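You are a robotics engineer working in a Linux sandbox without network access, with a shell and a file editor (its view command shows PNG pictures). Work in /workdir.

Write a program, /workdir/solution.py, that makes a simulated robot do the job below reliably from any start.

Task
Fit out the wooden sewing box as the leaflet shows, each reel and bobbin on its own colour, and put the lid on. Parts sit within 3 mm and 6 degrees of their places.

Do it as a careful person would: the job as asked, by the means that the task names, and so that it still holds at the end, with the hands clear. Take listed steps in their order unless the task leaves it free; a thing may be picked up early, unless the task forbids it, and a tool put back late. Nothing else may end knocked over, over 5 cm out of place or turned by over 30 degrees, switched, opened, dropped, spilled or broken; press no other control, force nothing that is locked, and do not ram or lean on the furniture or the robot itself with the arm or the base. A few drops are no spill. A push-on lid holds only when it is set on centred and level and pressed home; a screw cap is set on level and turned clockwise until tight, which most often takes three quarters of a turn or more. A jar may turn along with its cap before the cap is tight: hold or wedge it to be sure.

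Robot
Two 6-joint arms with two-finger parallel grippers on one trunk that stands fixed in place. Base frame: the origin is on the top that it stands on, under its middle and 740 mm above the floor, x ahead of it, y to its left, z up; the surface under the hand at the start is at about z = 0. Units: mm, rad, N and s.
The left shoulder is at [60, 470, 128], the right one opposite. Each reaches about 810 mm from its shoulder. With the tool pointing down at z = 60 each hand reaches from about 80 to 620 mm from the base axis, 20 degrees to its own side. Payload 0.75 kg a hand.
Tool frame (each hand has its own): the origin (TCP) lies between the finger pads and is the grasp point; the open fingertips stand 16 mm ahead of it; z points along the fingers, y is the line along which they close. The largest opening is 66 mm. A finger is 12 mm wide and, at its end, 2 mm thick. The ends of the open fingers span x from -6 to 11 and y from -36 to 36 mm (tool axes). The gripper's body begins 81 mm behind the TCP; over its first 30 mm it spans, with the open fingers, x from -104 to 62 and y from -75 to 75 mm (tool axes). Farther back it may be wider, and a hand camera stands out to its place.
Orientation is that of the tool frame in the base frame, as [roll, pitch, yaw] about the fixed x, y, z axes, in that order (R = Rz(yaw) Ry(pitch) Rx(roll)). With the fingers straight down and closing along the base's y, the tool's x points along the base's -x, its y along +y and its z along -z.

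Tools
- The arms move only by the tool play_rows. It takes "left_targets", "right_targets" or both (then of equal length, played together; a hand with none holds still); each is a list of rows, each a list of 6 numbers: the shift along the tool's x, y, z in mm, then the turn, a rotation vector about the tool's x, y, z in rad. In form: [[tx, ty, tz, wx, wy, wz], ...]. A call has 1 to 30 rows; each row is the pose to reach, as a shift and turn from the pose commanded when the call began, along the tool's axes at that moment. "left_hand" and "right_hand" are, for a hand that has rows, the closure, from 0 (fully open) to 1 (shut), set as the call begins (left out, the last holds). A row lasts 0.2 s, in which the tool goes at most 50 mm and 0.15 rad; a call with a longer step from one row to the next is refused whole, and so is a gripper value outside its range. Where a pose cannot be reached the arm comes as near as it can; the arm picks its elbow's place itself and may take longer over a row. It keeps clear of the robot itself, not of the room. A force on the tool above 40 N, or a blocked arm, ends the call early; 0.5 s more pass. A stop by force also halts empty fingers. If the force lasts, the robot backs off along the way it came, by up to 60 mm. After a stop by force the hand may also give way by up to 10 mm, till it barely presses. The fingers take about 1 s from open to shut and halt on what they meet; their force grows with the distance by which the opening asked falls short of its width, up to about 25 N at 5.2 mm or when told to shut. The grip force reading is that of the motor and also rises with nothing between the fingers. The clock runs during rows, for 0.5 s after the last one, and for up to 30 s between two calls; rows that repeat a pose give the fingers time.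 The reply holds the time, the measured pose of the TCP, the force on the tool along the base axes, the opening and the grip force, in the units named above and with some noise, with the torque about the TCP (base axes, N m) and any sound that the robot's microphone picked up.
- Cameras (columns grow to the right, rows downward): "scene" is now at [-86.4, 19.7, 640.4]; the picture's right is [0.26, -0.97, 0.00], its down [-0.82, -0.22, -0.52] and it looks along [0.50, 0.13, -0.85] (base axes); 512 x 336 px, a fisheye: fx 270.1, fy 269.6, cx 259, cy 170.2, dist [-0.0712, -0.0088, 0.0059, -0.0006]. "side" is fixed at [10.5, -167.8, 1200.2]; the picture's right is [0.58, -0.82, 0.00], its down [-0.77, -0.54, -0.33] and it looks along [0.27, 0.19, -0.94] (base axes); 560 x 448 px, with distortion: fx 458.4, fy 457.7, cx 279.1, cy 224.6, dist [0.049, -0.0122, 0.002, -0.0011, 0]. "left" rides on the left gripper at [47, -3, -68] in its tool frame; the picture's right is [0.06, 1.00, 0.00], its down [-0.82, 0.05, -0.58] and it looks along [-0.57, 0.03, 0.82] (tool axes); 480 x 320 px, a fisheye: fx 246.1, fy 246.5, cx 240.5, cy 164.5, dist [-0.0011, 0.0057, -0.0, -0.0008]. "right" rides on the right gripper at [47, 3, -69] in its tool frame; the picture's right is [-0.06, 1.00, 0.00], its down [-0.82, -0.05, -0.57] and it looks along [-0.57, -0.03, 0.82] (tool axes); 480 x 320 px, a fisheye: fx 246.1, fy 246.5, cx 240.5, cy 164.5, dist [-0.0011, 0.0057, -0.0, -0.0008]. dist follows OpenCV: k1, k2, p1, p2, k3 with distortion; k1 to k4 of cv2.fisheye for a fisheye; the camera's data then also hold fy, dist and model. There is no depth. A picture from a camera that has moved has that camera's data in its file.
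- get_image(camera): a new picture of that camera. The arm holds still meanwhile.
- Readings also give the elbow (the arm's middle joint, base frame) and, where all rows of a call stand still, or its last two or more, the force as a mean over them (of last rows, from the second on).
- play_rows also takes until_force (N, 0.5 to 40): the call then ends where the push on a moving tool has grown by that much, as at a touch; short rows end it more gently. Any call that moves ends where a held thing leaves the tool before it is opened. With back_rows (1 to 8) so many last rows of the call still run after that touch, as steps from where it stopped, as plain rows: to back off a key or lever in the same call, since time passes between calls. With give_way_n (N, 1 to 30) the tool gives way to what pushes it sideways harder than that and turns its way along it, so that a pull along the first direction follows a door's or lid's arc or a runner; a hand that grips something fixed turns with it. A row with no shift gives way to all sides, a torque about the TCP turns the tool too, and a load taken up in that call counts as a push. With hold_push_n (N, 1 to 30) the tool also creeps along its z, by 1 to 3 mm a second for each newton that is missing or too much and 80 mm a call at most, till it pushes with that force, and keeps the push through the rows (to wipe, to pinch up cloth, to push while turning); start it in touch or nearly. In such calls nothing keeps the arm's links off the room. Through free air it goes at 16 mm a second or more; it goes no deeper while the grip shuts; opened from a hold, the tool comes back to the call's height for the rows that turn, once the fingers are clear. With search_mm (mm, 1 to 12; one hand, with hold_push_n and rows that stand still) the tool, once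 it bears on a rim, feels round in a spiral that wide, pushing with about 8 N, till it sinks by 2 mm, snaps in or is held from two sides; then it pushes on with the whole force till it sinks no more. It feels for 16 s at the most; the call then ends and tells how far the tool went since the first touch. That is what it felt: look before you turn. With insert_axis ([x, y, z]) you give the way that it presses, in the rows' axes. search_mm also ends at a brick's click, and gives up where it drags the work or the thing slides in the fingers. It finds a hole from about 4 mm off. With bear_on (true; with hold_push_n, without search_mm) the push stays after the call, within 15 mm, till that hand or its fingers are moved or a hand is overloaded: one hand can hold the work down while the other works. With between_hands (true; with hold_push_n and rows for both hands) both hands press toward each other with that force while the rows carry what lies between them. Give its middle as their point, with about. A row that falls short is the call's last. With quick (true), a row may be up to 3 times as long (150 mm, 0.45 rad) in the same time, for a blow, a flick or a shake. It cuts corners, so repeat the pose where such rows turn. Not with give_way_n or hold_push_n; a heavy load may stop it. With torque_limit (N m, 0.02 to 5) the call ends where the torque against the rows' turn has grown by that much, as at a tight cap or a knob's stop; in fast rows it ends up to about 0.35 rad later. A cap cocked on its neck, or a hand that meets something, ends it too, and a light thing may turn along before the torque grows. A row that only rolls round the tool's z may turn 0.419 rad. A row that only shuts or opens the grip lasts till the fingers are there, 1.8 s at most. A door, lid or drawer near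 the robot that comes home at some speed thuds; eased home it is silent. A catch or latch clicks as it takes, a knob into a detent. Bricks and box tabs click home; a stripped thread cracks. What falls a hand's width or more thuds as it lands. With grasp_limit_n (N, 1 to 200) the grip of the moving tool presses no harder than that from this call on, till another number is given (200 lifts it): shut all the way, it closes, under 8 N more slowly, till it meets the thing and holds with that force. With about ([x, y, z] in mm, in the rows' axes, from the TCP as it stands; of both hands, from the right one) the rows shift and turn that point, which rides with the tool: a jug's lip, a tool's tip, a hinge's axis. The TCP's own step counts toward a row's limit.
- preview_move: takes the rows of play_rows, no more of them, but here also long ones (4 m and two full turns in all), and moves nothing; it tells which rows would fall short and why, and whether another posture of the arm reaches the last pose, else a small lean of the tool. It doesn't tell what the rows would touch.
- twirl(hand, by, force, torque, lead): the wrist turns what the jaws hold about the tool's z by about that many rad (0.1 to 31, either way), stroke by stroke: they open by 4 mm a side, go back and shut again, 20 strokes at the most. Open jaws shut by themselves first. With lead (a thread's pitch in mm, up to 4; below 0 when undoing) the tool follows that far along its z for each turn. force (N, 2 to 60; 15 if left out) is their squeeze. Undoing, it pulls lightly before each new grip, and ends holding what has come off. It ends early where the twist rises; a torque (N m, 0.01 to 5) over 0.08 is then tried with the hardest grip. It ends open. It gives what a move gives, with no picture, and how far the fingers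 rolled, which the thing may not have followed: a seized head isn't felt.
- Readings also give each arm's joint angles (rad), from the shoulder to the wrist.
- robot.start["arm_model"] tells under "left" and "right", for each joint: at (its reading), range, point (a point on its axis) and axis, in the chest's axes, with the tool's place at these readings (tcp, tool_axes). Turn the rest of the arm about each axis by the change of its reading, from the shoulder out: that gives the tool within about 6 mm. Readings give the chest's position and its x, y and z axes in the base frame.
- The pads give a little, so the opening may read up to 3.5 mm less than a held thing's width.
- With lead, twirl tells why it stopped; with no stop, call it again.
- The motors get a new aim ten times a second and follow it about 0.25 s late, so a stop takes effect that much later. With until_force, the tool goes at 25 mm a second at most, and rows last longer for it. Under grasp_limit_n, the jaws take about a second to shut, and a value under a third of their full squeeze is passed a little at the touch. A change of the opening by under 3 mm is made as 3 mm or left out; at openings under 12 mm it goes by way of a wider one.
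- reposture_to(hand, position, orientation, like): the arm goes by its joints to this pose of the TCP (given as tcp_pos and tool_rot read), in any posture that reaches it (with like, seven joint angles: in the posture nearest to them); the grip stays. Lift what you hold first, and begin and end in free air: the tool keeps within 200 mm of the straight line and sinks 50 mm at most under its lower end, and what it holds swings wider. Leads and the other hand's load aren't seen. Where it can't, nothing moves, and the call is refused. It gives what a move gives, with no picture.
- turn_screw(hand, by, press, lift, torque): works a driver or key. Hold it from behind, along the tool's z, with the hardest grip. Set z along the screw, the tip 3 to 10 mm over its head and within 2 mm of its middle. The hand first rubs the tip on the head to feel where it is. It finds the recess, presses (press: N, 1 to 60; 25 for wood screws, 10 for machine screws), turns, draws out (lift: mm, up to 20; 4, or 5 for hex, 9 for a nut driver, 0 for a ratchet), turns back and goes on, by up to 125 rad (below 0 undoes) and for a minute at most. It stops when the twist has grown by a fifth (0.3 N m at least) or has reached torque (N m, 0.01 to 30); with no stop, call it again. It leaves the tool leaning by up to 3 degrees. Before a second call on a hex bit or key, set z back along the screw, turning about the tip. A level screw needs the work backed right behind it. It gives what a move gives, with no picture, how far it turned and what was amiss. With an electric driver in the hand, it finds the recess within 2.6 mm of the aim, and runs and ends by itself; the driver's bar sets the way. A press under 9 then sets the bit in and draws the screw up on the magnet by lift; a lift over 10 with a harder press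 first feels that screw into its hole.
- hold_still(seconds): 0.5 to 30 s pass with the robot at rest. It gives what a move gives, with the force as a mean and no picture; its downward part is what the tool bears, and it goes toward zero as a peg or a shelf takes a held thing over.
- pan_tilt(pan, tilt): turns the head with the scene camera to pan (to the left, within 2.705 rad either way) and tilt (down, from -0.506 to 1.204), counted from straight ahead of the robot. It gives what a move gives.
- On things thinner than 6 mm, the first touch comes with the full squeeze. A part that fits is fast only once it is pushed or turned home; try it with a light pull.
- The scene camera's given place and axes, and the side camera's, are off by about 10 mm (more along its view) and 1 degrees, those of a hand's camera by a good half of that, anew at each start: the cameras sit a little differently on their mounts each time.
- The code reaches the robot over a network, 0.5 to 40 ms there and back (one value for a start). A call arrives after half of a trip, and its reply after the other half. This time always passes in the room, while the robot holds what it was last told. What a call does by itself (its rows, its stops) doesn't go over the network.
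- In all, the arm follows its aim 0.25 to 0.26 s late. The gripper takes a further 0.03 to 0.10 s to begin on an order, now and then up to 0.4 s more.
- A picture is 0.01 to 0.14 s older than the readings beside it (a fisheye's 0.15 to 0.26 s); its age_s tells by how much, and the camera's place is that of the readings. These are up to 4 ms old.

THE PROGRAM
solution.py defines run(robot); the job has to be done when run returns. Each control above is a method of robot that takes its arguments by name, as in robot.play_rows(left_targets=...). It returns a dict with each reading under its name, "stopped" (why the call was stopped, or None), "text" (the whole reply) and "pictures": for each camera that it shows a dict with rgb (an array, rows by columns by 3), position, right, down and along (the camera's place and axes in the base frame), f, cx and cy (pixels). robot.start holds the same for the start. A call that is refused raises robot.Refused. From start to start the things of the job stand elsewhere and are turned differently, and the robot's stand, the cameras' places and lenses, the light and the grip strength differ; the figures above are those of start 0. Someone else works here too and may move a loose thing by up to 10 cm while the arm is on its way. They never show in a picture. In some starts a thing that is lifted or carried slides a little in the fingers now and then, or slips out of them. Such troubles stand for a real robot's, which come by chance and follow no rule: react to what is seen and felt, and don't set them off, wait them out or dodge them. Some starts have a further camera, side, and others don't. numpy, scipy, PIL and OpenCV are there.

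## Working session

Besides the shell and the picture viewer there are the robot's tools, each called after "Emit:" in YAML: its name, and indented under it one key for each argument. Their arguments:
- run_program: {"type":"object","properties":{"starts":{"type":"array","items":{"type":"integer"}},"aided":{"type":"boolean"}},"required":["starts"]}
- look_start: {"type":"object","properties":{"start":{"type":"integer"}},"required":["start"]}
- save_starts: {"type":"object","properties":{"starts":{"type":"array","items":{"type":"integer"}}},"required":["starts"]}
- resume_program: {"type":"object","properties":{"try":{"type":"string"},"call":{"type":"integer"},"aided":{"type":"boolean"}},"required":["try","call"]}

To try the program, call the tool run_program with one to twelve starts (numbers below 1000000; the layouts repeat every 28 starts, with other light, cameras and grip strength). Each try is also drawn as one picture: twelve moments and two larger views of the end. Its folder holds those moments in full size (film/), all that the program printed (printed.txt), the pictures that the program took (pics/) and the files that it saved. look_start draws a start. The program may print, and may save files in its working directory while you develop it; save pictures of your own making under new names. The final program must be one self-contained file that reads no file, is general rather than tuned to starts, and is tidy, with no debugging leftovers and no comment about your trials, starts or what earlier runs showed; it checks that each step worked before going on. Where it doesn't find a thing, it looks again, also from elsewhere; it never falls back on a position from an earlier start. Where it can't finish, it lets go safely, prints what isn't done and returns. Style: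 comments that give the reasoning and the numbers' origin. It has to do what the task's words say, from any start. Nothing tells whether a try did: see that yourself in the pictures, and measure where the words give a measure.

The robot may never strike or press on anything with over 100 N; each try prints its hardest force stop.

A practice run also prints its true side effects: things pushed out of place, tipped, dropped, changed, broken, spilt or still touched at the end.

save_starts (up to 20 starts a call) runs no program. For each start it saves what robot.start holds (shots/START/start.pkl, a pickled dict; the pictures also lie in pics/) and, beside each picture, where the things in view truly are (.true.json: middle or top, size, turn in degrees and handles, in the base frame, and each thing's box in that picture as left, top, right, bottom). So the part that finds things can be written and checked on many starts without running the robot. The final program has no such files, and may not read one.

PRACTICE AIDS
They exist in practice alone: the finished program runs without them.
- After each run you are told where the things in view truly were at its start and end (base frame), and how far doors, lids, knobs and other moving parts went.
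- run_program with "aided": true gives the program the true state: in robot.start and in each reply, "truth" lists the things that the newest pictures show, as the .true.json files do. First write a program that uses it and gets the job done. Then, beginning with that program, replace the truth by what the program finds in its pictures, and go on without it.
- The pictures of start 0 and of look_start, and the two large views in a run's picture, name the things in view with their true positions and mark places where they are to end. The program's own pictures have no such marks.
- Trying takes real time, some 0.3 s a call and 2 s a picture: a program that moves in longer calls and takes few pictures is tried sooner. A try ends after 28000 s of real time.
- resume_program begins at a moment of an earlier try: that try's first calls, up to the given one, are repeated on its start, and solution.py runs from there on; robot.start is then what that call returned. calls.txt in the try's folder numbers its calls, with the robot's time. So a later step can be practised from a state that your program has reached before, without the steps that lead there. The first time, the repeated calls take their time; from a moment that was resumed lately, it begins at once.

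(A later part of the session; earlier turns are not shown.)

```bash
cd /workdir; cat src/j_worker.py; cat src/i_plan.py
```

```text
# ----------------------------------------------------------------------------------------------
# Moving the hands about and measuring with their cameras
# ----------------------------------------------------------------------------------------------
PARK = {"left": pose((320, 420, 240), pointing()), "right": pose((320, -420, 240), pointing())}


def camera_pose(target, azimuth, slant, distance):
    """The tool's pose for a look at target: toward azimuth, slant off the vertical, from that far.

    The camera looks 35 degrees off the fingers; the target comes 12 degrees off its axis, clear of them."""
    R = pointing(azimuth, slant - 23 * DEG)
    ray = np.array([np.cos(azimuth) * np.sin(slant), np.sin(azimuth) * np.sin(slant), -np.cos(slant)])
    return pose(target - ray * distance - R @ (47, 0, -68.5), R)


def bearing(side, point):
    return np.arctan2(point[1] - SHOULDER[side][1], point[0] - SHOULDER[side][0])


def spacing_for(shape):
    return 1.3 if getattr(shape, "round", False) else 2.5


def in_axes(R, info):
    """An information matrix for a thing's own axes R, along the room's axes."""
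    R = np.kron(np.eye(2), R[:3, :3])
    return R @ info @ R.T


def between_pads(hold):
    """A divider's pose in the tool's axes, put square to the flat pads and midway between them."""
    x, y = unit(hold[:3, 0] * (1, 0, 1)), np.array([0, np.sign(hold[1, 1]), 0])
    return pose(hold[:3, 3] * (1, 0, 1), np.stack([x, y, np.cross(x, y)], 1))


class Worker:
    def __init__(self, robot):
        self.robot, self.rig = robot, Rig()
        self.room = Room(self.rig)
        self.arms = {side: Arm(robot, self.rig, side) for side in SHOULDER}
        self.arms["left"].mate, self.arms["right"].mate = self.arms["right"], self.arms["left"]

    def figure(self, arm):
        return arm_figure(arm.side, arm.tool, arm.q, arm.width)

    def clearance(self, arm, T, q):
        """The least distance of the arm and its load from anything, for each pose T with joints q."""
        balls = hand_balls(arm.width)
        if arm.held:
            load = outline_balls(arm.held.shape)
            balls = np.vstack([balls, np.c_[apply(arm.hold, load[:, :3]), load[:, 3]]])
        # The other arm gets 17 mm more: its errors add to this one's, and its figure is rough.
        shape, place = self.figure(arm.mate)
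        shape.solids = np.array(shape.solids) + (0, 0, 0, 0, 0, 17, 17)
        return self.room.hand_distances(arm.side, T, q, balls, [arm.held], [(shape, place)]).min(1)

    def arch(self, arm, start, end, margin, count):
        """A way between two sets of joint angles, arched as high as it takes to keep a margin; or None."""
        s = np.linspace(0, 1, 41)[:, None]
        low, high = np.minimum(RANGE[arm.side][0], start), np.maximum(RANGE[arm.side][1], start)
        arches = [(0, 0), (0, 0.12), (0.12, 0.12), (0, 0.35), (0.06, 0), (0.25, -0.15), (0.25, 0.3), (0.5, -0.35), (0.55, 0)]
        for steep, (shoulder, elbow) in itertools.product((1.5, 6), arches[:count]):
            arch = np.minimum(1, steep * np.sin(np.pi * s)) * (0, -shoulder, -elbow, 0, shoulder + elbow, 0)
            path = np.clip(start + s * (end - start) + arch, low, high)
            tools = np.array([self.rig.tool(arm.side, q) for q in path])
            d = self.clearance(arm, tools, path)
            gone = np.r_[0, np.cumsum(norm(np.diff(tools[:, :3, 3], axis=0), axis=1))]
            # Where the way begins or ends closer than the margin, it only has to gain room from there.
            ramp = np.minimum(d[0] + gone / 10, d[-1] + (gone[-1] - gone) / 10) - 1
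            if (d > np.minimum(margin, ramp)).all() and (count == len(arches) or d[-1] > margin):
                return path
        return None

    def route(self, arm, T):
        """The joints' way to T, or None. If need be the arm swings round in an upright posture, clear of the wall."""
        start, end = arm.q, self.rig.joints(arm.side, T)
        if not np.isfinite(end).all():
            return None
        half, inward = (start + end) / 2, -0.5 * np.sign(SHOULDER[arm.side][1])
        detours = [[]] + [[np.array([waist, shoulder, elbow, 0, np.pi - shoulder - elbow, roll]) for waist, roll in stops]
                          for shoulder, elbow in ((-0.05, 1.55), (0.15, 1.25), (-0.25, 1.6), (0.1, 1.75))
                          for stops in ([half[[0, 5]]], [start[[0, 5]], end[[0, 5]]], [(inward, start[5]), (inward, end[5])])]
        # 8 mm to spare; or else 3, or as much as the arm has now.
        for margin in (8, min(3, self.clearance(arm, arm.tool[None], start[None])[0] - 1)):
            for stops in detours:
                path = start[None]
                for stop in [*stops, end]:
                    leg = self.arch(arm, path[-1], stop, margin, 9 if stop is end else 4)
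                    if leg is None:
                        break
                    path = np.vstack([path, leg[1:]])
                else:
                    return path
        return None

    def travel(self, arm, T, rest=3, **options):
        path = self.route(arm, T)
        if path is None:
            raise Trouble("there is no clear way for the " + arm.side + " arm")
        arm.tweak = np.eye(4)
        arm.follow(path, 42, rest, **options)
        self.carry(arm)

    def carry(self, arm):
        if arm.held:
            arm.held.T = arm.tool @ arm.hold

    def rise(self, arm, rest=0):
        """Lift the hand straight up, till it and its load are over the box's rim and over the lid's knob."""
        pad, lid = apply(arm.tool, PAD), self.room.kit[-1]
        lowest, level = pad[2] - 9, CARRY_LEVEL
        if arm.held:
            lowest = min(lowest, apply(arm.tool @ arm.hold, outline_balls(arm.held.shape)[:, :3])[:, 2].min())
        elif lid in self.room.things() and norm((lid.middle - pad)[:2]) < 60:
            level = max(level, lid.T[2, 3] + LID.height + 12)
        lift = level - lowest
        while lift > 3 and slack(arm.side, arm.joints(raised(arm.tool, lift))) < -0.02:
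            lift -= 3
        if lift > 3:
            arm.line(raised(arm.tool, lift), 25, rest)
        self.carry(arm)

    def park(self, arm):
        if norm(arm.tool[:3, 3] - PARK[arm.side][:3, 3]) > 40:
            self.rise(arm)
            self.travel(arm, PARK[arm.side], 0)

    def go_and_look(self, arm, poses, slide=0):
        """A picture from the first of these tool poses that the arm can get to, or None."""
        self.rise(arm)
        poses = np.array(poses)
        q = self.rig.joints(arm.side, poses)
        ok = np.flatnonzero(slack(arm.side, q) > 0.04)
        for i in ok[self.clearance(arm, poses[ok], q[ok]) > 18][:4] if len(ok) else ():
            try:
                self.travel(arm, poses[i], **arm.opened(FULL_OPENING))
                return self.look(arm, slide)
            except Trouble:
                continue
        return None

    def look(self, arm, slide=0):
        """A picture, placed by the box if enough of that is in it."""
        view = arm.look()
        self.carry(arm)
        view.others = [self.figure(arm.mate)]
        view.box_fit = see_box(self.rig, arm, view, self.room.scene([self.room.box]) + view.others, slide)
        return view

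    def fit(self, thing, views, guess, prior, reaches, begin=None):
        """Fit a thing to pictures. Seen from the side, a held one has to do without a known backdrop."""
        others, shape = self.room.scene([thing]), thing.shape
        return Fit(lambda T: [visible_edges(v, shape, T, others + v.others, spacing_for(shape), v.from_the_side)
                              for v in views], guess, prior, reaches, begin)

    def swung(self, thing, view, tool, guess):
        """The guess for a held thing, after the swing and slide between the pads that suits a side view best."""
        others, pad, span = self.room.scene([thing]) + view.others, tool @ pose(PAD), np.linspace(-1, 1, 81)
        for swings, along, up in ((24 * span, [0], 9 * span[::5]), (1.2 * span[::10], [0], 3 * span[::10]), ([0], 15 * span, [0])):
            edges = visible_edges(view, thing.shape, guess, others, 3 if len(up) > 1 else 1.5, True)
            if len(along) > 1:
                # Only the ends and the notches tell of a slide along the thing.
                across = np.abs(edges.D[:, 0]) < 0.5
                edges = Edges(view, edges.P[across], edges.D[across], edges.change[across])
            if len(edges) > 20:
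                slips = np.array(list(itertools.product(swings, along, up)))
                poses = np.array([shifted(pad @ pose(R=rot((0, a * DEG, 0))) @ inv(pad) @ guess, guess[:3, :3] @ (x, 0, z))
                                  for a, x, z in slips])
                moves = view.project(placed(poses, edges.P))
                score = edges.suits(guess, 70, moves - edges.where(guess)[0]) - np.abs(slips) @ (0.002, 0.006, 0.006)
                guess = poses[score.argmax()]
        return guess

    def slid(self, thing, view, guess, reach):
        """The guess, slid across the picture by up to reach mm to where the thing's edges suit best."""
        edges = visible_edges(view, thing.shape, guess, self.room.scene([thing]) + view.others, spacing_for(thing.shape))
        pixels = min(reach * view.f / norm(guess[:3, 3] - view.T[:3, 3]), 30)
        return edges.slid(guess, round(pixels)) if len(edges) > 10 else guess

    def refit(self, thing, views, spread):
        """Measure a thing at rest anew, within some spread (mm) of where it was.

        Returns whether it is there; None if the pictures don't tell."""
        tipped = 0.05 < lean(thing.T) < 1.4
        turn = (0.08, 0.08, 0.05) if tipped else (0.012, 0.012, 0.05) if lean(thing.T) < 1 else (0.04, 0.04, 0.15)
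        prior = information((spread, spread, 2), turn)
        fits = [self.fit(thing, views, thing.T, prior, (4, 3, 2), begin)
                for begin in (thing.T, self.slid(thing, views[-1], thing.T, 1.5 * spread))]
        fit = max(fits, key=lambda f: f.share)
        note("refit", thing.name, fit.count, fit.share, gap(fit.T, thing.T)[:3])
        if fit.count < 15 or fit.share < 0.35:
            return False if fit.count > 40 and fit.share < 0.15 else None
        thing.T = fit.T
        return True

    def stands(self, thing, view):
        """Whether a view shows a large thing within some 8 mm of its place on the table."""
        prior = information((4, 4, 1), (0.005, 0.005, 0.04))
        fits = [self.fit(thing, [view], thing.T, prior, (6, 4, 2), T) for T in (thing.T, self.slid(thing, view, thing.T, 8))]
        note("stands", [(fit.count, round(fit.share, 2)) for fit in fits])
        return any(fit.count < 30 or fit.share > 0.38 for fit in fits)

    def measure_load(self, arm, helper=None, fresh=False):
        """Look at what the hand holds. Returns the pictures; the helper's shows a long thing from the side."""
        thing, part, eyes = arm.held, arm.held.shape, [arm, helper] if helper else [arm]
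        if not arm.holds():
            raise Trouble("the " + thing.name + " has slipped from the fingers")
        views = [self.look(eye) for eye in eyes]
        for eye, view in zip(eyes, views):
            anchor(self.rig, eye, view)
            view.from_the_side = eye is helper
        tool = views[0].T @ inv(self.rig.mount(arm.side))
        guess = tool @ (between_pads(arm.first_hold) if part.flat and arm.width < 10 else arm.first_hold)
        # The pads fix the thing along their y; along x and z, and about y, it can slip.
        close = information((1.5, 0.6, 1.5), (0.02, 0.02, 0.01)) if fresh else information((0.4, 0.3, 0.4), 0.006)
        loose = in_axes(tool, information((4, 0.6, 4), (0.03, 0.12, 0.01)))
        if helper:
            guess = self.swung(thing, views[1], tool, guess)
            close = information((1.5, 0.4, 1.5), (0.006, 0.02, 0.006))
        fit = kept = self.fit(thing, views, guess, in_axes(tool, close), (4, 3, 2))
        # Chance may suit a few edges better elsewhere, so it takes a clear gain to believe in a slip.
        if kept.share < 0.62 and not helper:
            begins = [guess, self.slid(thing, views[0], guess, 8), raised(guess, -5)]
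            begins += [tool @ pose(PAD, rot((0, a, 0))) @ pose(-PAD) @ arm.first_hold
                       for a in np.outer((1, 2, 3, 4.5, 6), (-0.06, 0.06)).ravel() if kept.share < 0.5]
            moved = max((self.fit(thing, views, guess, loose, (8, 5, 3, 2), T) for T in begins), key=lambda f: f.share)
            if moved.share > max(kept.share + 0.2, 0.55):
                fit = moved
        note("load", kept.count, kept.share, fit.share, gap(inv(tool) @ fit.T, arm.first_hold) * (1, 1, 1, 57, 57, 57), "w", arm.width)
        if fit.share > 0.25:
            arm.hold = inv(tool) @ fit.T
            if fresh or helper or fit is not kept:
                arm.first_hold = arm.hold
        self.carry(arm)
        return views


# ----------------------------------------------------------------------------------------------
# Choosing a grasp
# ----------------------------------------------------------------------------------------------
# The point between the pads that takes a part: the blades' middle, 7.5 mm from their tips.
PAD = np.array([3.0, 0.0, 9.0])
# A carried part's underside passes 12 mm over the box's rim.
CARRY_LEVEL = RIM + 12
TILTS = np.array([0, 8, -8, 16, -16, 24, -24, 32, -32, 40, -40, 46, -46, 52]) * DEG


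def opening_to_take(room, span):
    return min(span + room.gap, FULL_OPENING)


def opening_to_leave(span):
    return span + 4


def above(T, thing_T):
    """The tool's pose T, raised till the part that it holds at thing_T can be carried."""
    return T + np.outer([0, 0, 1, 0], [0, 0, 0, 1]) * max(CARRY_LEVEL - thing_T[2, 3], 25)


def way_in(T):
    """The step that takes a tool at T 1 mm higher without moving it across its pads."""
    way = UP - T[:3, 1] * T[2, 1]
    return way / max(way[2], 0.5)


def grasps(part, holds=None, tilts=TILTS, shallow=False):
    """Poses of the tool on a part [grasp, alike, 4, 4] and their costs.

    Poses that are alike differ by a turn of the part that makes no difference to it.
    A shallow grasp, 4 mm nearer to the tips, keeps them off the table under a lying part."""
    if part.round:
        spins = [np.arange(24) * np.pi / 12]
    else:
        spins = [(a, a + np.pi) for a in (np.arange(12) * np.pi / 12 if part is LID else (0,))]
    poses, costs = [], []
    for rank, (x, z) in enumerate(holds or part.holds):
        for tilt in tilts:
            R = pointing(0, tilt)
            G = pose((x, 0, z) - R @ (PAD + 4 * UP * shallow), R)
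            poses += [[flat_pose(0, 0, 0, a) @ G for a in alike] for alike in spins]
            # The camera measures a held part best from a little to the side.
            costs += [12 * (tilt - 3 * DEG) ** 2 * (2 if tilt < 0 else 1) + (abs(x) / 15 if x else rank)] * len(spins)
    return np.array(poses), np.array(costs)


def span_of(part, G):
    """How much of a part lies between the pads of a tool at G, in the part's axes."""
    return part.height if abs(G[2, 1]) > 0.7 else part.width


def end_grasps(part):
    """As grasps, with the pads on a lying part's two ends."""
    turns = [rot((k * np.pi / 2, 0, 0)) for k in (-1, 1)]
    ends = [pose(UP * part.height / 2 - R @ (PAD + 4 * UP * (part.width < 25)), R) for R in turns]
    return np.array([[flat_pose(0, 0, 0, a) @ G for a in np.arange(36) * np.pi / 18] for G in ends]), np.zeros(2)


def edge_grasps(part):
    """As grasps, with the fingertips on a lying divider's two long edges, 1 mm short of its far face."""
    turns = [rot((-np.pi / 2, 0, 0)) @ rot((0, 0, a)) for a in (0, np.pi)]
    places = np.linspace(-1, 1, 9) * (part.half_length - 12)
    poses = [pose((x, 1, part.height / 2) - R @ (PAD[0], 0, 16.5), R) for x in places for R in turns]
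    return np.array([[G, flat_pose(0, 0, 0, np.pi) @ G] for G in poses]), np.repeat(np.abs(places) / 15, 2)


def squared(part, T):
    """A round part's pose, spun so that its y axis is level: pads that close along y are level then."""
    if not part.round or lean(T) < 0.05:
        return T
    y = unit(np.cross(UP, T[:3, 2]))
    return pose(T[:3, 3], np.stack([np.cross(y, T[:3, 2]), y, T[:3, 2]], 1))


def pose_costs(room, side, tools, thing, thing_T, opening, more=(), lenient=False, stretch=0):
    """What speaks against each of many tool poses at a part; infinite where the arm can't work so.

    stretch weighs against a straight elbow, with which the tool jumps about by 2.5 mm from aim to aim.
    A plan that is under way is judged leniently, so that each new measurement doesn't upset it."""
    T = tools.reshape(-1, 4, 4)
    lifted = above(T, thing_T)
    q, q_lifted = room.rig.joints(side, T), room.rig.joints(side, lifted)
    spare = np.minimum(slack(side, q), slack(side, q_lifted))
    for refused_side, refused in room.refused:
        alike = (norm(T[:, :3, 3] - refused[:3, 3], axis=1) < 20) & (norm(T[:, :3, :3] - refused[:3, :3], axis=(1, 2)) < 0.4)
        spare[alike & (side == refused_side)] = -1
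    cost, ok = np.full(len(T), np.inf), np.flatnonzero(spare > (0 if lenient else 0.02))
    if len(ok):
        d = room.hand_distances(side, T[ok], q[ok], hand_balls(opening), [thing], more)
        # As a folded arm lifts, its elbow swings back toward the wall; that gets 5 mm more.
        links = link_balls(side, lifted[ok], q_lifted[ok])
        d = np.hstack([d] + [clearances(wall.shape, wall.T, *links) - 5 for wall in room.walls.values()])
        cost[ok] = (np.maximum(7 - d, 0) ** 2).sum(1) / 5 + np.maximum(20 - d, 0).sum(1) / 100
        cost[ok] += 150 * np.maximum(0.2 - spare[ok], 0) ** 2 + 0.05 * q[ok, 5] ** 2
        cost[ok] += stretch * np.maximum(1.25 - q[ok, 2], 0) ** 2 + 20 * np.minimum(q[ok, 1] + 0.35, 0) ** 2
        cost[ok[d.min(1) < (-1.5 if lenient else 0.5) - room.daring]] = np.inf
    return cost.reshape(tools.shape[:-2])


def leave_costs(room, side, tools, thing, goal, onto, span, lenient=False):
    """What speaks against each of many tool poses for leaving a thing at goal."""
    part, opening = thing.shape, opening_to_leave(span)
    if onto != "seat":
        return pose_costs(room, side, tools, thing, goal, opening, lenient=lenient)
    stretch = 12 if part.round else 25 if part is LID else 50
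    return pose_costs(room, side, tools, thing, goal, opening, lenient=lenient, stretch=stretch) \
        + 40 * lean(goal) + 2 * (goal[2, 3] - thing.seat[2, 3] - part.leaves[0][2, 3])


class Plan:
    """Take a thing with the tool at take (in the thing's axes), and bring it to goal with the tool at leave.

    There it is fitted in its "seat", set on the "table", or passed to the other "hand"."""

    def __init__(self, cost, side, span, take, leave, goal, onto):
        self.cost, self.side, self.span = cost, side, span
        self.take, self.leave, self.goal, self.onto = take, leave, goal, onto


def plans(room, thing, start, goals, onto, sides=("left", "right"), more=(), among=None):
    """The ways to bring a thing from start to one of the goals in one grasp, the best first."""
    part, found, lying = thing.shape, [], lean(start) > 1
    G, base = among or grasps(part, shallow=lying and part.width < 25)
    flip, span = pose((0, 0, part.height), rot((np.pi, 0, 0))), span_of(part, G[0, 0])
    for side in sides:
        for turn in (np.eye(4), flip) if part.flips and lying else (np.eye(4),):
            take = pose_costs(room, side, start @ turn @ G, thing, start, opening_to_take(room, span), more)
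            ok = np.flatnonzero(np.isfinite(take.min(1)))
            for goal in goals if len(ok) else ():
                leave = leave_costs(room, side, goal @ G[ok], thing, goal, onto, span)
                for i, row in zip(ok, leave + base[ok, None] / (1 if onto == "seat" else 4)):
                    k = take[i].argmin()
                    found += [Plan(take[i, k] + row[j], side, span, turn @ G[i, k], G[i, j], goal, onto)
                              for j in np.argsort(row)[:2] if np.isfinite(row[j])]
    return sorted(found, key=lambda p: p.cost)


def seat_goals(room, thing):
    return [room.rig.box() @ thing.seat @ leave for leave in thing.shape.leaves]


def cheapest(options):
    return options[0].cost if options else np.inf


def free_spots(room, thing, sides, count):
    """Places on the table with room for the hand round them, which these arms reach at their ease."""
    spots = np.array([(x, y, 30.0) for x in range(140, 480, 20) for y in range(-320, 500, 20)])
    room_left = room.distances(spots[:, None], np.array([40.0]), [thing])[:, 1:].min(1)
    cost = np.where(room_left > thing.shape.width / 2 - 10, (30 - room_left) / 10, np.inf)
    for side in sides:
        cost += np.maximum(np.abs(norm((spots - SHOULDER[side])[:, :2], axis=1) - 390) - 70, 0) / 25
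    chosen = []
    while len(chosen) < count and np.isfinite(cost.min()):
        chosen.append(spots[cost.argmin(), :2])
        cost[norm(spots[:, :2] - chosen[-1], axis=1) < 55] = np.inf
    return chosen


def by_table(room, thing, start, side, count=6):
    """The best first move for standing a round part on the table, from where this arm can seat it."""
    best, seat = None, seat_goals(room, thing)
    goals = [flat_pose(*p) for p in free_spots(room, thing, {side, "left" if start[1, 3] > 0 else "right"}, count)]
    firsts = plans(room, thing, start, goals, "table")
    for goal in goals:
        first = next((p for p in firsts if p.goal is goal), None)
        if first and (best is None or first.cost < best.cost):
            first.cost += cheapest(plans(room, thing, goal, seat, "seat", [side])) + 6
            best = first if best is None or first.cost < best.cost else best
    return [best] if best and np.isfinite(best.cost) else []


def by_turning(room, thing, start):
    """The best move for laying a lying part down where, and pointing so that, it can be stood up."""
    part, side = thing.shape, "left" if start[1, 3] > -30 else "right"
    steep, goals = grasps(part, tilts=TILTS[-5:], shallow=part.width < 25), []
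    for p in free_spots(room, thing, [side], 5):
        for yaw in np.arange(8) * np.pi / 4:
            goal = flat_pose(*p, part.width / 2, yaw) @ pose((-part.height / 2, 0, 0), rot((0, np.pi / 2, 0)))
            goals.append((cheapest(plans(room, thing, goal, [flat_pose(*p)], "table", [side], among=steep)), goal))
    holds = [(0, part.height * k) for k in (0.5, 0.3, 0.7)[:3 if part.height > 30 else 1]]
    across, found = grasps(part, holds, np.add.outer((-90, 90), np.arange(-48, 49, 4)).ravel() * DEG, part.width < 25), []
    for later, goal in sorted(goals, key=lambda g: g[0])[:6]:
        for among in (across, end_grasps(part)) if np.isfinite(later) else ():
            for plan in plans(room, thing, start, [goal], "table", among=among)[:1]:
                plan.cost += later
                found.append(plan)
    return sorted(found, key=lambda p: p.cost)


def by_hand(room, thing, start, side):
    """The best first move for passing a divider in the air to the arm on this side."""
    part, giver, best = thing.shape, "left" if side == "right" else "right", None
    goals = [flat_pose(x, 0, CARRY_LEVEL + 20, np.pi / 2) for x in (260, 330, 400)]
    ends = grasps(part, [(k * (part.half_length - 22), part.holds[0][1]) for k in (-1, 1)])
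    firsts = plans(room, thing, start, goals, "hand", [giver], among=ends) if lean(start) < 1 else []
    if not firsts:
        # One hand has its edges and the other is to have its faces: it is passed lying over halfway.
        goals = [flat_pose(x, 0, CARRY_LEVEL + 30) @ pose(R=rot((k * 40 * DEG, 0, 0))) for x in (300, 380) for k in (-1, 1)]
        firsts = plans(room, thing, start, goals, "hand", [giver], among=edge_grasps(part))
    # The giver has to lean well away toward its own side, to leave room for the taker.
    away = np.sign(SHOULDER[giver][1])
    for first in sorted(firsts, key=lambda p: p.cost - 0.2 * away * apply(p.goal @ p.leave, (0, 0, -100))[1])[:14]:
        T = first.goal @ first.leave
        figure = arm_figure(giver, T, room.rig.joints(giver, T), opening_to_leave(first.span))
        first.cost += cheapest(plans(room, thing, first.goal, seat_goals(room, thing), "seat", [side], [figure]))
        best = first if best is None or first.cost < best.cost else best
    return [best] if best and np.isfinite(best.cost) else []


def next_move(room, thing):
    """The best next move that brings a thing toward its seat, or None."""
    part, start, seats = thing.shape, squared(thing.shape, thing.T), seat_goals(room, thing)
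    options = plans(room, thing, start, seats, "seat")[:1] if lean(start) < (0.1 if part.round else 1) else []
    G, base = grasps(part)
    ease = {side: min((leave_costs(room, side, seat @ G, thing, seat, "seat", part.width).min(1) + base).min() for seat in seats)
            for side in SHOULDER}
    for side in sorted(ease, key=ease.get):
        # A second grasp is a risk of its own: it pays only if it eases the seating by much.
        if ease[side] + 10 < cheapest(options) and part is not LID:
            options += by_table(room, thing, start, side) if part.round else by_hand(room, thing, start, side)
            options.sort(key=lambda p: p.cost)
    if not options and part.round:
        options = by_turning(room, thing, start) if lean(start) > 1 else plans(room, thing, start, seats, "seat")
    return options[0] if options else None
```

```bash
cd /workdir; cat src/k_find.py; cat src/h_room.py
```

```text
# ----------------------------------------------------------------------------------------------
# Finding the things
# ----------------------------------------------------------------------------------------------
WALL = Shape().solid((0, 300), (-1500, 1500), (0, 1200)).block((6, 300), (-1500, 1500), (0, 1200), FELT, 1, False)
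# The rack's three slots lie 32 mm apart; the long divider stands in an outer one. The middle one is
# emptied last: alone in an outer slot, a divider is easily wedged by the rack's own weight.
RACK_SLOTS = [flat_pose(0, y, 8) for y in (-32, 32, 0)]
TABLE_POINTS = np.array([(x, y, 15.0) for x in range(-20, 680, 25) for y in range(-500, 660, 25)])


def lying_pose(part, place, yaw):
    return flat_pose(*place[:2], place[2] + part.width / 2, yaw) @ pose(R=rot((0, part.topples, 0))) @ pose(-UP * part.height / 2)


def group_edges(view, group, T, others):
    """The visible edges of a group of shapes [(shape, place), ...] at T, as those of one thing."""
    parts = []
    for i, (shape, place) in enumerate(group):
        e = visible_edges(view, shape, T @ place, [(s, T @ p) for s, p in group[:i] + group[i + 1:]] + others, 4)
        parts.append((apply(place, e.P), e.D @ place[:3, :3].T, e.change))
    return Edges(view, *map(np.vstack, zip(*parts)))


class Finder(Worker):
    def __init__(self, robot):
        super().__init__(robot)
        self.lens, self.head_error, self.random = {}, np.eye(4), np.random.default_rng(0)

    def head_view(self):
        """A picture of the whole table, with the arms out of the way."""
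        self.robot.pan_tilt(pan=0.0, tilt=1.05)
        self.robot.hold_still(seconds=0.5)
        view = View(self.robot.get_image(camera="scene")["pictures"]["scene"])
        view.T, view.others = self.head_error @ view.T, [self.figure(arm) for arm in self.arms.values()]
        return view

    def calibrate_head(self, view):
        """Put the head's camera right by the box, once the hands have measured where that is."""
        explain(view, view.others)
        for _, T in match(view, [(BOX, np.eye(4))], turned_about(self.rig.box(), (-0.03, 0, 0.03)), 60, 3)[:1]:
            fit = Fit(lambda T: [visible_edges(view, BOX, T, view.others)], T, information(20, 0.015), (4, 3, 2, 2))
            note("head", fit.count, fit.share, gap(fit.T, self.rig.box()) * (1, 1, 1, 57, 57, 57))
            if fit.share > 0.6:
                self.head_error = self.rig.box() @ inv(fit.T)
                view.T = self.head_error @ view.T

    def find_large(self, view, group, yaws, but, lying=np.eye(4), centres=((330, -300), (330, 0), (330, 300))):
        """The correlation and the pose of a large thing's best match anywhere in the head's view."""
        explain(view, self.room.scene(but) + view.others)
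        rough = [found for x, y in centres
                 for found in match(view, group, [flat_pose(x, y, 0, yaw) @ lying for yaw in yaws], 230, 6)]
        fine = [found for _, T in sorted(rough, key=lambda f: -f[0])[:4]
                for found in match(view, group, turned_about(T, np.arange(-2, 3) * 3 * DEG), 16, 4)]
        return max(fine, key=lambda f: f[0], default=(0, None))

    def find_box(self, view, last=None):
        group = [(BOX, np.eye(4))] + [(thing.shape, thing.seat) for thing in self.room.kit if thing.seated]
        yaws = np.arange(24) * 15 * DEG if last is None else heading(last) + np.arange(-4, 5) * 12 * DEG
        score, T = self.find_large(view, group, yaws, [self.room.box, *self.room.kit])
        note("box", score)
        if score < 0.55:
            raise Trouble("the box is not to be seen")
        self.rig.put_box(T, 20)

    def find_walls(self, view, margin):
        """Put the walls where the view shows them, less a margin. The left arm's foot takes up y to 572 mm."""
        walls = self.room.walls
        for axis in (0, 1):
            at = find_wall(view, axis, self.room.scene(walls.values()) + view.others)
            note("wall", axis, at)
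            if at and (axis not in walls or -30 < at - walls[axis].T[axis, 3] < 110):
                wall = walls.setdefault(axis, Thing("wall", WALL))
                wall.T = flat_pose(0, 0, 0, axis * np.pi / 2) @ flat_pose(max(at - margin, 566), 0)

    def find_rack(self, view):
        """Find the rack, with the dividers that have not been taken from it."""
        room = self.room
        slots = {thing: slot for thing, slot in zip(room.kit, RACK_SLOTS) if not thing.handled}
        group = [(RACK, np.eye(4))] + [(thing.shape, slot) for thing, slot in slots.items()]
        score, T = self.find_large(view, group, np.arange(24) * 15 * DEG, [room.rack, *slots])
        note("rack", score)
        if score > 0.5:
            room.rack.T = T
            for thing, slot in slots.items():
                thing.T = T @ slot

    def find_lid(self, view):
        lid = self.room.kit[-1]
        score, T = self.find_large(view, [(LID, np.eye(4))], np.arange(18) * 10 * DEG, [lid])
        note("lid", score)
        lid.T = T if score > 0.5 else None

    def overview(self, view, margin):
        """Find the large things in the head's view, each in what those before it leave unexplained."""
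        room = self.room
        for thing in (room.rack, room.board, room.leaflet, *room.kit):
            thing.T = None
        self.find_rack(view)
        self.find_lid(view)
        score, T = self.find_large(view, [(BOARD, np.eye(4))], np.arange(-3, 4) * 10 * DEG, [room.board])
        room.board.T = T if score > 0.25 else None
        score, T = self.find_large(view, [(LEAFLET, np.eye(4))], np.arange(-3, 4) * 8 * DEG, [room.leaflet], LEAFLET_LEAN, [(540, 40)])
        room.leaflet.T = T if score > 0.35 else None
        self.find_walls(view, margin)

    def calibrate(self, arm, count=6):
        """Look at the box from several sides: that tells the arm's errors, and where the box is."""
        seen = 0
        for turn, slant, distance in ((0, 30, 280), (0.8, 25, 260), (-0.8, 25, 260), (0, 50, 300), (1.6, 20, 230), (-1.6, 20, 230))[:count]:
            middle = apply(self.rig.box(), (0, 0, 30))
            poses = [camera_pose(middle, bearing(arm.side, middle) + turn * k, (slant + more) * DEG, distance + farther)
                     for k in (1, 0.7) for more, farther in ((0, 0), (12, 0), (12, 50), (25, 50))]
            view = self.go_and_look(arm, poses, (55, 30, 20)[min(seen, 2)])
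            seen += bool(view and view.box_fit)
            note("calibrate", arm.side, view and view.box_fit and (view.box_fit.count, round(view.box_fit.share, 2), round(view.box_fit.surprise)))
        return seen

    def showing(self, lens, cameras):
        """How well each of these camera poses shows each of the table's points, from 0 to 1."""
        Q = np.einsum("npi,nij->npj", TABLE_POINTS - cameras[:, None, :3, 3], cameras[:, :3, :3]).astype(np.float32)
        return lens.sees(lens.pixels(Q)) * np.clip((520 - norm(Q, axis=2)) / 150, 0, 1).astype(np.float32)

    def sweep(self, weights, done, in_box=()):
        """Take the pictures that show the most of the table's points by their weights, till done() holds."""
        options = []
        for arm in self.arms.values() if not done() else ():
            poses = np.array([camera_pose(np.array([x, y, 0.0]), bearing(arm.side, (x, y)) + turn, slant * DEG, 320)
                              for x in range(110, 600, 90) for y in range(-440, 600, 90)
                              for turn in (-1.5, -0.75, 0, 0.75, 1.5) for slant in (10, 30)])
            poses = poses[slack(arm.side, self.rig.joints(arm.side, poses)) > 0.08]
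            options.append((arm, poses, self.showing(self.lens[arm.side], poses @ self.rig.mount(arm.side))))
        need, last = np.ones(len(TABLE_POINTS), np.float32), None
        while not done():
            gains = [np.minimum(shown, need) @ weights * (1.5 if arm is last else 1) for arm, _, shown in options]
            (arm, poses, shown), gain = max(zip(options, gains), key=lambda o: o[1].max())
            if gain.max() < 30 * weights.mean():
                return
            order, last = np.argsort(-gain)[:12], arm
            self.park(arm.mate)
            view = self.go_and_look(arm, poses[order])
            shown[order] = 0
            if view:
                self.notice(view, in_box=in_box)
                rays = TABLE_POINTS - view.T[:3, 3]
                clear = cast(self.room.scene(self.room.kit), view.T[:3, 3], unit(rays))[0] > norm(rays, axis=1) - 30
                need = np.maximum(need - self.showing(self.lens[arm.side], view.T[None])[0] * np.where(clear, 0.8, 0.2), 0)
                note("sweep", arm.side, gain.max(), need.mean())

    def in_view(self, view, shape, T, scene):
        """The share of a shape's edges that the view should show, and from near enough."""
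        eye = view.T[:3, 3]
        P = apply(T, shape.edges(apply(inv(T), eye), 8)[0])
        P = P[::len(P) // 150 + 1]
        far = norm(P - eye, axis=1)
        return np.mean(view.sees(view.project(P), 4) & (far < 480) & (cast(scene, eye, unit(P - eye))[0] > far - 12))

    def groups(self, thing):
        """The ways a large thing may look: the rack, with what it still holds, either way round."""
        room = self.room
        if thing is not room.rack:
            return [[(thing, np.eye(4))]]
        inside = [(t, inv(thing.T) @ t.T) for t in room.kit[:3] if t.T is not None and not t.seated]
        inside = [(t, place) for t, place in inside if norm(place[:3, 3]) < 50 and lean(place) < 0.2]
        return [[(thing, np.eye(4))] + [(t, flat_pose(0, 0, 0, turn) @ place) for t, place in inside] for turn in (0, np.pi)]

    def check_large(self, view, thing):
        """Measure the rack, the board, the leaflet or the lid anew if the view shows enough of it."""
        groups = self.groups(thing)
        scene = self.room.scene([t for t, _ in groups[0]]) + view.others
        seen = self.in_view(view, thing.shape, thing.T, scene)
        if seen < max(0.35, thing.score - 0.15):
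            return
        explain(view, scene)
        best = None
        for reach, turns in ((40, (-3, 0, 3)), (125, range(-24, 25, 8))):
            for group in groups:
                shapes = [(t.shape, place) for t, place in group]
                for score, T in match(view, shapes, turned_about(thing.T, np.array(turns) * DEG), reach, 3)[:1]:
                    fit = Fit(lambda T: [group_edges(view, shapes, T, scene)], T, information((5, 5, 1), (0.005, 0.005, 0.05)), (8, 5, 3, 2))
                    note("large", thing.name, reach, seen, score, fit.count, fit.share, gap(fit.T, thing.T)[:2])
                    if score > 0.3 and fit.count > 60 and fit.share > 0.45 and (best is None or fit.share + score > best[0]):
                        best = fit.share + score, fit.T, group
            if best:
                T = step(thing.T, gap(best[1], thing.T) * (1, 1, 0, 0, 0, 1))
                for t, place in best[2]:
                    t.T, t.score = T @ place, seen
                return

    def resting_poses(self, thing, place):
        """The ways in which a round part may stand or lie at this place."""
        room, part, board = self.room, thing.shape, self.room.board.T
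        under = room.scene([*room.kit[:-1], *room.walls.values()])
        level = 500 - np.median([cast(under, np.r_[place[:2] + d, 500], -UP[None])[0][0]
                                 for d in ((7, 0), (-4, 6), (-4, -6))])
        level = 8 if 8 < level < 26 and norm(place[:2] - room.box.T[:2, 3]) > 170 else level
        poses, seat = [flat_pose(*place[:2], level)], room.box.T @ thing.seat
        if norm(place[:2] - seat[:2, 3]) < 20:
            # Caught on the edge of its seat, it leans by about 0.16 rad.
            poses += [seat] + [raised(seat, 4) @ pose(R=rot((0.16 * np.cos(a), 0.16 * np.sin(a), 0))) for a in range(6)]
        if board is not None:
            # On the board a bobbin sits on a collar; over its edge a part leans with one side on the table.
            local = apply(inv(board), place)[:2]
            inside = (104, 123) - np.abs(local)
            if inside.min() > 0 and part.height < 15:
                poses.append(flat_pose(*place[:2], 15))
            for k in np.flatnonzero(np.abs(inside) < part.width / 2 + part.height / 4) if inside.min() > -part.width else ():
                axis = np.cross(UP, board[:3, k]) * np.sign(local[k])
                poses += [pose((*place[:2], 0.4 * part.width * tilt), rot(axis * tilt)) for tilt in (0.22, 0.36)]
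                poses += [flat_pose(*place[:2], 8 - min(level, 8))]
        if part.width < 40:
            poses += [lying_pose(part, (*place[:2], level), k * np.pi / 6) for k in range(6 if part.flips else 12)]
        return poses

    def judge(self, view, thing, poses, reach, scene, count=2):
        """The best few of these poses for a part, slid by up to reach mm and fitted, with scores from 0 to 1."""
        part, judged = thing.shape, [(0.0, poses[0])]
        group, grain = [(part, np.eye(4))], np.clip(norm(poses[0][:3, 3] - view.T[:3, 3]) / view.f, part.width / 20, 2.5)
        found = match_outline(view, part, poses, reach, scene) if part.shiny else match(view, group, poses, reach, grain, scene)
        for likeness, T in found[:count]:
            if likeness > max(0.25, found[0][0] - 0.06 * count) and self.in_view(view, part, T, scene) > 0.6:
                fit = Fit(lambda T: [visible_edges(view, part, T, scene, 1.5)], T, information((3, 3, 0.5), (0.06, 0.06, 0.1)), (3, 2))
                if part.shiny:
                    score = (likeness + sum(f[0] for f in match(view, group, [T], 1.5 * grain, grain, scene))) / 2
                else:
                    score = 0.65 * likeness + 0.35 * fit.share * min(1, fit.count / 25)
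                judged.append((score, fit.T))
        return sorted(judged, key=lambda j: -j[0])

    def backdrop(self, view, but):
        """Explain a view by all but these things. Returns that scene, and where the table and the box show."""
        room, fixed = self.room, self.room.things(but)
        scene = [(t.shape, t.T) for t in fixed] + [(room.feet, np.eye(4)), *view.others]
        explain(view, scene)
        return (scene, np.isin(view.behind, [-1] + [i for i, t in enumerate(fixed) if t is room.board or t.shape is LID]),
                np.isin(view.behind, [i for i, t in enumerate(fixed) if t is room.box or t.seated]))

    def place_of(self, view, uv, scene):
        """Where the middle of a part seen at this pixel would be; None if that is too far off to tell."""
        eye, ray = view.T[:3, 3], view.T[:3, :3] @ view.rays(uv)
        place = eye + ray * (cast(scene, eye, ray[None])[0][0] + 14 / min(ray[2], -0.1))
        near = norm(place - eye) < 470 and -50 < place[0] < 760 and -520 < place[1] < 700 and ray[2] < -0.4
        return place if near else None

    def confirm(self, view, thing, scene, others):
        """Whether the view shows a part where it was. One that it should show and doesn't is given up."""
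< truncated lines 246-309 >
...                      for farther in (0, 40, 90) for more in (0, -14, 12, -28) for aside in (0, 0.3, -0.3)]
                    self.park(arm.mate)
                    view = self.go_and_look(arm, poses)
                    if view:
                        yield view
                        break

    def study(self, thing):
        """Look at a round part from three sides and settle how it stands or lies, if it is there at all."""
        part, middle, views, guesses = thing.shape, thing.middle, [], []
        for view in self.close_views(middle):
            self.notice(view, [thing])
            scene = self.backdrop(view, [thing])[0]
            if self.in_view(view, part, thing.T, scene) > 0.7:
                views.append((view, scene))
                guesses += self.judge(view, thing, [thing.T, *self.resting_poses(thing, middle)], 16, scene, 3)
            if len(views) == 3:
                break
        if not views:
            return
        # A pose that is right in one picture only has the wrong height or lean: the others show it elsewhere.
        judged = max(([self.judge(view, thing, [T], 4, scene)[0] for view, scene in views]
                      for _, T in sorted(guesses, key=lambda g: -g[0])[:7]), key=lambda js: sum(j[0] for j in js))
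        scores, T = np.array([j[0] for j in judged]) + 1e-6, judged[0][1]
        note("study", thing.name, scores, lean(T), T[:3, 3])
        if scores.mean() < part.clear - 0.24:
            thing.not_at.append(middle)
            thing.lose()
        else:
            thing.T = step(T, np.average([gap(j[1], T) for j in judged], 0, scores ** 4))
            thing.score = max(scores.max(), part.clear + 0.05)

    def seek(self, thing):
        """Look for a thing: round its last place, in the box, then everywhere."""
        room = self.room
        if not thing.shape.round:
            return self.seek_large(thing)
        weights = [np.ones(len(TABLE_POINTS), np.float32)]
        if thing.last is not None:
            weights.insert(0, np.float32(np.exp(-0.5 * (norm((TABLE_POINTS - thing.last[:3, 3])[:, :2], axis=1) / 80) ** 2)))
        for weight in weights:
            self.sweep(weight, lambda: thing.T is not None, [thing] if thing.handled else ())
            if thing.T is None and thing.handled:
                for view in self.close_views(apply(room.box.T, (0, 0, 30)), 260, 18):
                    self.notice(view, in_box=[thing])
                    if thing.T is not None:
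                        return
        if thing.T is None:
            thing.not_at.clear()

    def find_fallen(self, thing, views):
        """Search views for a divider or the lid in any pose near its last place. Returns the share met, and the pose.

        Of many random poses the best are kept and scattered anew, ever less widely and on sharper clues."""
        room, part = self.room, thing.shape
        middle, half = np.array(part.solids[0][:3]), np.array(part.solids[0][3:6])
        along, across = half * (1, 0, 0), half * ((0, 0, 1) if part.flat else (0, 1, 0))
        sides = [(along, across), (across, along), (across - 10 * unit(across), along)]
        lines = np.array([np.linspace(k * a - b, k * a + b, 8) for a, b in sides for k in (-1, 1)])
        outline = lines[:4].reshape(-1, 3)
        for view in views:
            explain(view, room.scene([thing]) + view.others)
        images = [clues(view, part.colour) for view in views]
        last = flat_pose(*apply(thing.last, middle)[:2], 0, heading(thing.last))
        poses = np.array([raised(last, z) @ pose(R=rot((k * (np.pi / 8 if part.flat else 0.03), 0, 0)))
                          for z in (2, 15, 30, 45, 60, 72) for k in range(-4, 4)])
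        poses = scattered(poses, 4000, (15, 28, 28), 0.15, self.random)
        for blur, keep, spread in ((5, 1500, 6), (3.5, 600, 4), (2.5, 300, 2.5), (1.5, 100, 1.5), (1.2, 4, 0)):
            poses = poses[np.abs(placed(poses, outline)[..., 2].min(1) - 36) < 38 + blur]
            score = sum(match_plate(view, cv2.GaussianBlur(image, (0, 0), blur) * (blur / 2, blur / 2, 1), lines, poses)
                        for view, image in zip(views, images))
            # Only the best of those that are much alike stays, and none that cuts into something.
            poses = poses[np.argsort(-score)]
            cells = np.round(np.c_[poses[:, :3, 3] / 3, poses[:, :3, 0] * 40, poses[:, 2, 1:3] * 10] / blur)
            poses = poses[np.sort(np.unique(cells, axis=0, return_index=True)[1])[:3 * keep + 100]]
            d = room.distances(placed(poses, 0.9 * outline), np.zeros(len(outline)), [thing, room.rack]).min(1)
            poses = poses[d > -1 - blur][:keep]
            if spread:
                poses = scattered(poses, 35, spread * np.array([1.5, 1, 1]), spread * np.array([0.04, 0.01, 0.01]), self.random)
        # The notches settle which edge is up, and the slide along it.
        guesses = [T @ pose((slide, 0, 0), rot((roll, 0, 0))) @ pose(-middle)
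                   for T in poses for roll in (0, np.pi) for slide in (0, -8, 8, -16, 16)]
        # What slips at once drops back to where it was taken from.
        guesses += [thing.taken_at @ pose((slide, 0, 0)) for slide in (0, -8, 8)]
        others = room.scene([thing])
        fits = [Fit(lambda T: [visible_edges(view, part, T, others + view.others, 4, True) for view in views],
                    T, information(4, 0.1), (4, 3, 2)) for T in guesses if lean(T) < 2.4]
        note("guesses", [(fit.count, round(fit.share, 2), fit.T[:3, 3]) for fit in fits[-3:]])
        return max(((fit.share, fit.T) for fit in fits if fit.count > 100), key=lambda f: f[0], default=(0, None))

    def seek_large(self, thing):
        """Look for the lid or a divider: round the place where it fell, then with the head and from nearby."""
        room = self.room
        if thing.handled:
            aim = thing.last[:3, 3] * (1, 1, 0) + (0, 0, 30) + self.random.normal(size=3) * (12, 12, 0)
            views = list(itertools.islice(self.close_views(aim, 270, self.random.uniform(22, 36)), 4))
            share, T = self.find_fallen(thing, views) if views else (0, None)
            note("fallen", share, T if T is None else (T[:3, 3], lean(T)))
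            if share > 0.6:
                thing.T, thing.score = T, 1.0
                return
        for arm in self.arms.values():
            self.park(arm)
        view = self.head_view()
        if thing.shape is LID:
            self.find_lid(view)
        elif thing.handled:
            score, T = self.find_large(view, [(thing.shape, np.eye(4))], np.arange(18) * 10 * DEG, [thing], LYING_DIVIDER[0])
            note("lying", score)
            thing.last = T if score > 0.6 else thing.last
        else:
            self.find_rack(view)
        large = thing if thing.shape is LID else room.rack
        large.score = 0.0
        self.examine(large)

    def examine(self, large):
        """Measure a large thing from nearby, if only the head has seen it so far."""
        if large.T is not None and not large.score:
            for view in itertools.islice(self.close_views(large.T[:3, 3], 280, 25), 3):
                self.check_large(view, large)
                if large.score:
                    return

    def find_box_again(self):
        """Someone has moved the box: find it with the head, then with a free hand."""
        for arm in self.arms.values():
            self.park(arm)
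        self.find_box(self.head_view(), self.rig.box())
        self.calibrate(next(arm for arm in self.arms.values() if not arm.held), 3)

    def get_ready(self):
        for arm in self.arms.values():
            arm.sync()
            # Something dark behind a finger hides its outline; then the hand turns aside.
            for turn in (0, 0.5, -0.5):
                self.travel(arm, PARK[arm.side] @ flat_pose(0, 0, 0, turn), **arm.opened(FULL_OPENING))
                view = arm.look()
                if arm.learn_mount(view):
                    break
            # What the camera shows well: 12 px clear of the fingers and of the picture's rim.
            view.free = cv2.erode(view.free.astype(np.uint8), np.ones((25, 25)), borderValue=0) > 0
            self.lens[arm.side] = view
        # Till it is calibrated, the head's camera misplaces the walls by up to 45 mm; then by 15, a hand's by 6.
        view = self.head_view()
        self.find_box(view)
        self.overview(view, 45)
        for arm in self.arms.values():
            self.calibrate(arm)
            self.park(arm)
        self.calibrate_head(view)
        self.overview(view, 15)
        corner = self.go_and_look(self.arms["left"], [camera_pose(np.array([x, y, 0.0]), 0.8, 45 * DEG, 300)
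                                                      for y in (560, 520, 470) for x in (560, 500)])
        if corner:
            self.find_walls(corner, 6)
            self.notice(corner)


# ----------------------------------------------------------------------------------------------
# What stands in the room, and how near to it a pose takes the arm
# ----------------------------------------------------------------------------------------------
def hand_balls(opening):
    """Balls (x, y, z, radius) that cover the hand; those of the body hold 10 mm to spare."""
    balls = []
    for h in (0, 4, 9, 14, 20, 27, 34, 42, 50, 62, 75):
        k = min(h, 50)
        for x in np.linspace(-1.7 - 0.365 * k, 8.5 + 0.2 * k + 0.3 * (h - k), 3 + k // 12):
            for y in (0.1 * k, 2 + 0.45 * k):
                balls += [(x, sign * (opening / 2 + y), 16.5 - h, 0) for sign in (-1, 1)]
    balls += [(x, y, -98, 27) for x in (-12, 12) for y in (-58, -29, 0, 29, 58)]
    balls += [(46, 0, -82, 30), (-76, -12, -122, 42), (-76, 12, -122, 42), (-35, 0, -130, 45), (0, 0, -145, 50)]
    return np.array(balls, float)


def link_balls(side, T, q):
    """Balls that cover the wrist, the forearm and the upper arm for each pose T with joints q.

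    The upper arm is a crook, whose corner stands out behind the robot when the arm folds."""
    c, s, cos, sin = np.cos(q[:, 0]), np.sin(q[:, 0]), np.cos(q[:, 1]), np.sin(q[:, 1])
    corner, across = SHOULDER[side] + UPPER_ARM * np.c_[sin * c, sin * s, cos], 30 * np.c_[-s, c, 0 * c]
    elbow, wrist = corner + ELBOW_OUT * np.c_[cos * c, cos * s, -sin], T[:, :3, 3] - HAND * T[:, :3, 2]
    centres = [wrist + k * (elbow - wrist) for k in (0, 0.25, 0.5, 0.75, 1)] + [(corner + SHOULDER[side]) / 2]
    return np.stack(centres + [corner + across, corner - across], 1), np.array([50.0] * 6 + [32] * 2)


def arm_figure(side, T, q, opening):
    """An arm with its tool at T as a shape, for the other arm to see and to keep clear of."""
    s, sizes = Shape(), [((-30, 30), (-76, 76), (-118, -80)), ((20, 64), (-20, 20), (-110, -62)),
                         ((-105, 45), (-35, 35), (-165, -92)), ((-35, 35), (-35, 35), (-235, -160))]
    for low, high in ((0, 10), (10, 22), (22, 36), (36, 50), (50, 90)):
        h = min(high, 55)
        sizes += [((-2 - 0.365 * h, 9 + 0.2 * h), sorted((k * opening / 2, k * (opening / 2 + 2 + 0.45 * h))),
                   (17 - high, 17 - low)) for k in (-1, 1)]
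    for size in sizes:
        s.block(*size, BLACK, 1, False).solid(*size)
    for x, y, z in apply(inv(T), link_balls(side, T[None], q[None])[0][0]):
        s.post(x, y, (z - 40, z + 40), 40)
    return s, T


def outline_balls(part):
    """Points round the underside and the top of a part."""
    if part.round:
        a = np.arange(8) * np.pi / 4
        ring = part.width / 2 * np.c_[np.cos(a), np.sin(a)]
    else:
        x, y = part.solids[0][3:5]
        ring = np.array([(i, j) for i in np.linspace(-x, x, 13) for j in np.linspace(-y, y, 2 + int(y / 15))])
    return np.array([(*p, z, 0) for p in ring for z in (0, 2 * part.solids[0][5])])


def clearances(shape, T, P, radii):
    """For each set of balls in P (sets x balls x 3), its distance from each solid of a shape, up to 30 mm."""
    S, Q = np.array(shape.solids), apply(inv(T), np.nan_to_num(P))
    half = S[:, 3:6] + S[:, 6:] * (1, 1, 0)
    reach = radii[:, None] + 30
    sets, balls = np.nonzero(((Q > (S[:, :3] - half).min(0) - reach) & (Q < (S[:, :3] + half).max(0) + reach)).all(2))
    result = np.full((len(P), len(S)), 30.0)
    if len(sets):
        x, y, z = (np.abs(Q[sets, balls, k:k + 1] - S[:, k]).astype(np.float32) - S[:, k + 3].astype(np.float32)
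                   for k in range(3))
        level = np.hypot(np.maximum(x, 0), np.maximum(y, 0)) + np.minimum(np.maximum(x, y), 0) - S[:, 6].astype(np.float32)
        d = np.hypot(np.maximum(level, 0), np.maximum(z, 0)) + np.minimum(np.maximum(level, z), 0)
        which, first = np.unique(sets, return_index=True)
        result[which] = np.minimum(np.minimum.reduceat(d - radii[balls, None], first), 30)
    return result


class Room:
    def __init__(self, rig):
        self.rig, self.kit = rig, kit()
        self.box, self.rack = Thing("box", BOX), Thing("rack", RACK)
        self.board, self.leaflet = Thing("board", BOARD), Thing("leaflet", LEAFLET)
        self.walls, self.refused = {}, []
        # By how many mm the fingers open wider than a part, and a plan may cut into the hand's spare room.
        self.gap, self.daring = 15, 0
        # The table, and the mast of the robot's head, which leans back from its foot.
        self.ground = Shape().solid((-900, 900), (-900, 900), (-100, 0))
        self.ground.post(10, 0, (0, 130), 52).post(-20, 0, (0, 700), 45)
        self.feet = Shape().turned(10, 0, [(52, 0), (52, 30), (30, 30), (30, 300), (0, 300)], BLACK, 1)
        for x, y, _ in SHOULDER.values():
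            self.feet.post(x, y, (0, 8), 102).post(x, y, (0, 75), 67).post(x, y, (0, 190), 62)
            self.feet.turned(x, y, [(102, 0), (102, 8), (67, 8), (62, 190), (0, 190)], BLACK, 1)

    def things(self, but=()):
        """All things whose places are known; what sits in the box goes with it."""
        self.box.T = self.rig.box()
        for thing in self.kit:
            if thing.seated:
                thing.T = self.box.T @ thing.seat
        return [t for t in (self.box, self.rack, self.board, self.leaflet, *self.walls.values(), *self.kit)
                if t.T is not None and t not in but]

    def scene(self, but=()):
        return [(t.shape, t.T) for t in self.things(but)]

    def distances(self, P, radii, but=(), more=()):
        scene = [(self.ground, np.eye(4)), *self.scene(but), *more]
        return np.hstack([clearances(shape, T, P, radii) for shape, T in scene])

    def hand_distances(self, side, T, q, balls, but=(), more=()):
        """The distance from every solid for each pose T of a hand covered by these balls."""
        P, (links, radii) = placed(T, balls[:, :3]), link_balls(side, T, q)
        return np.c_[self.distances(np.concatenate([P, links], 1), np.r_[balls[:, 3], radii], but, more),
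                     clearances(self.feet, np.eye(4), P, balls[:, 3])]
```

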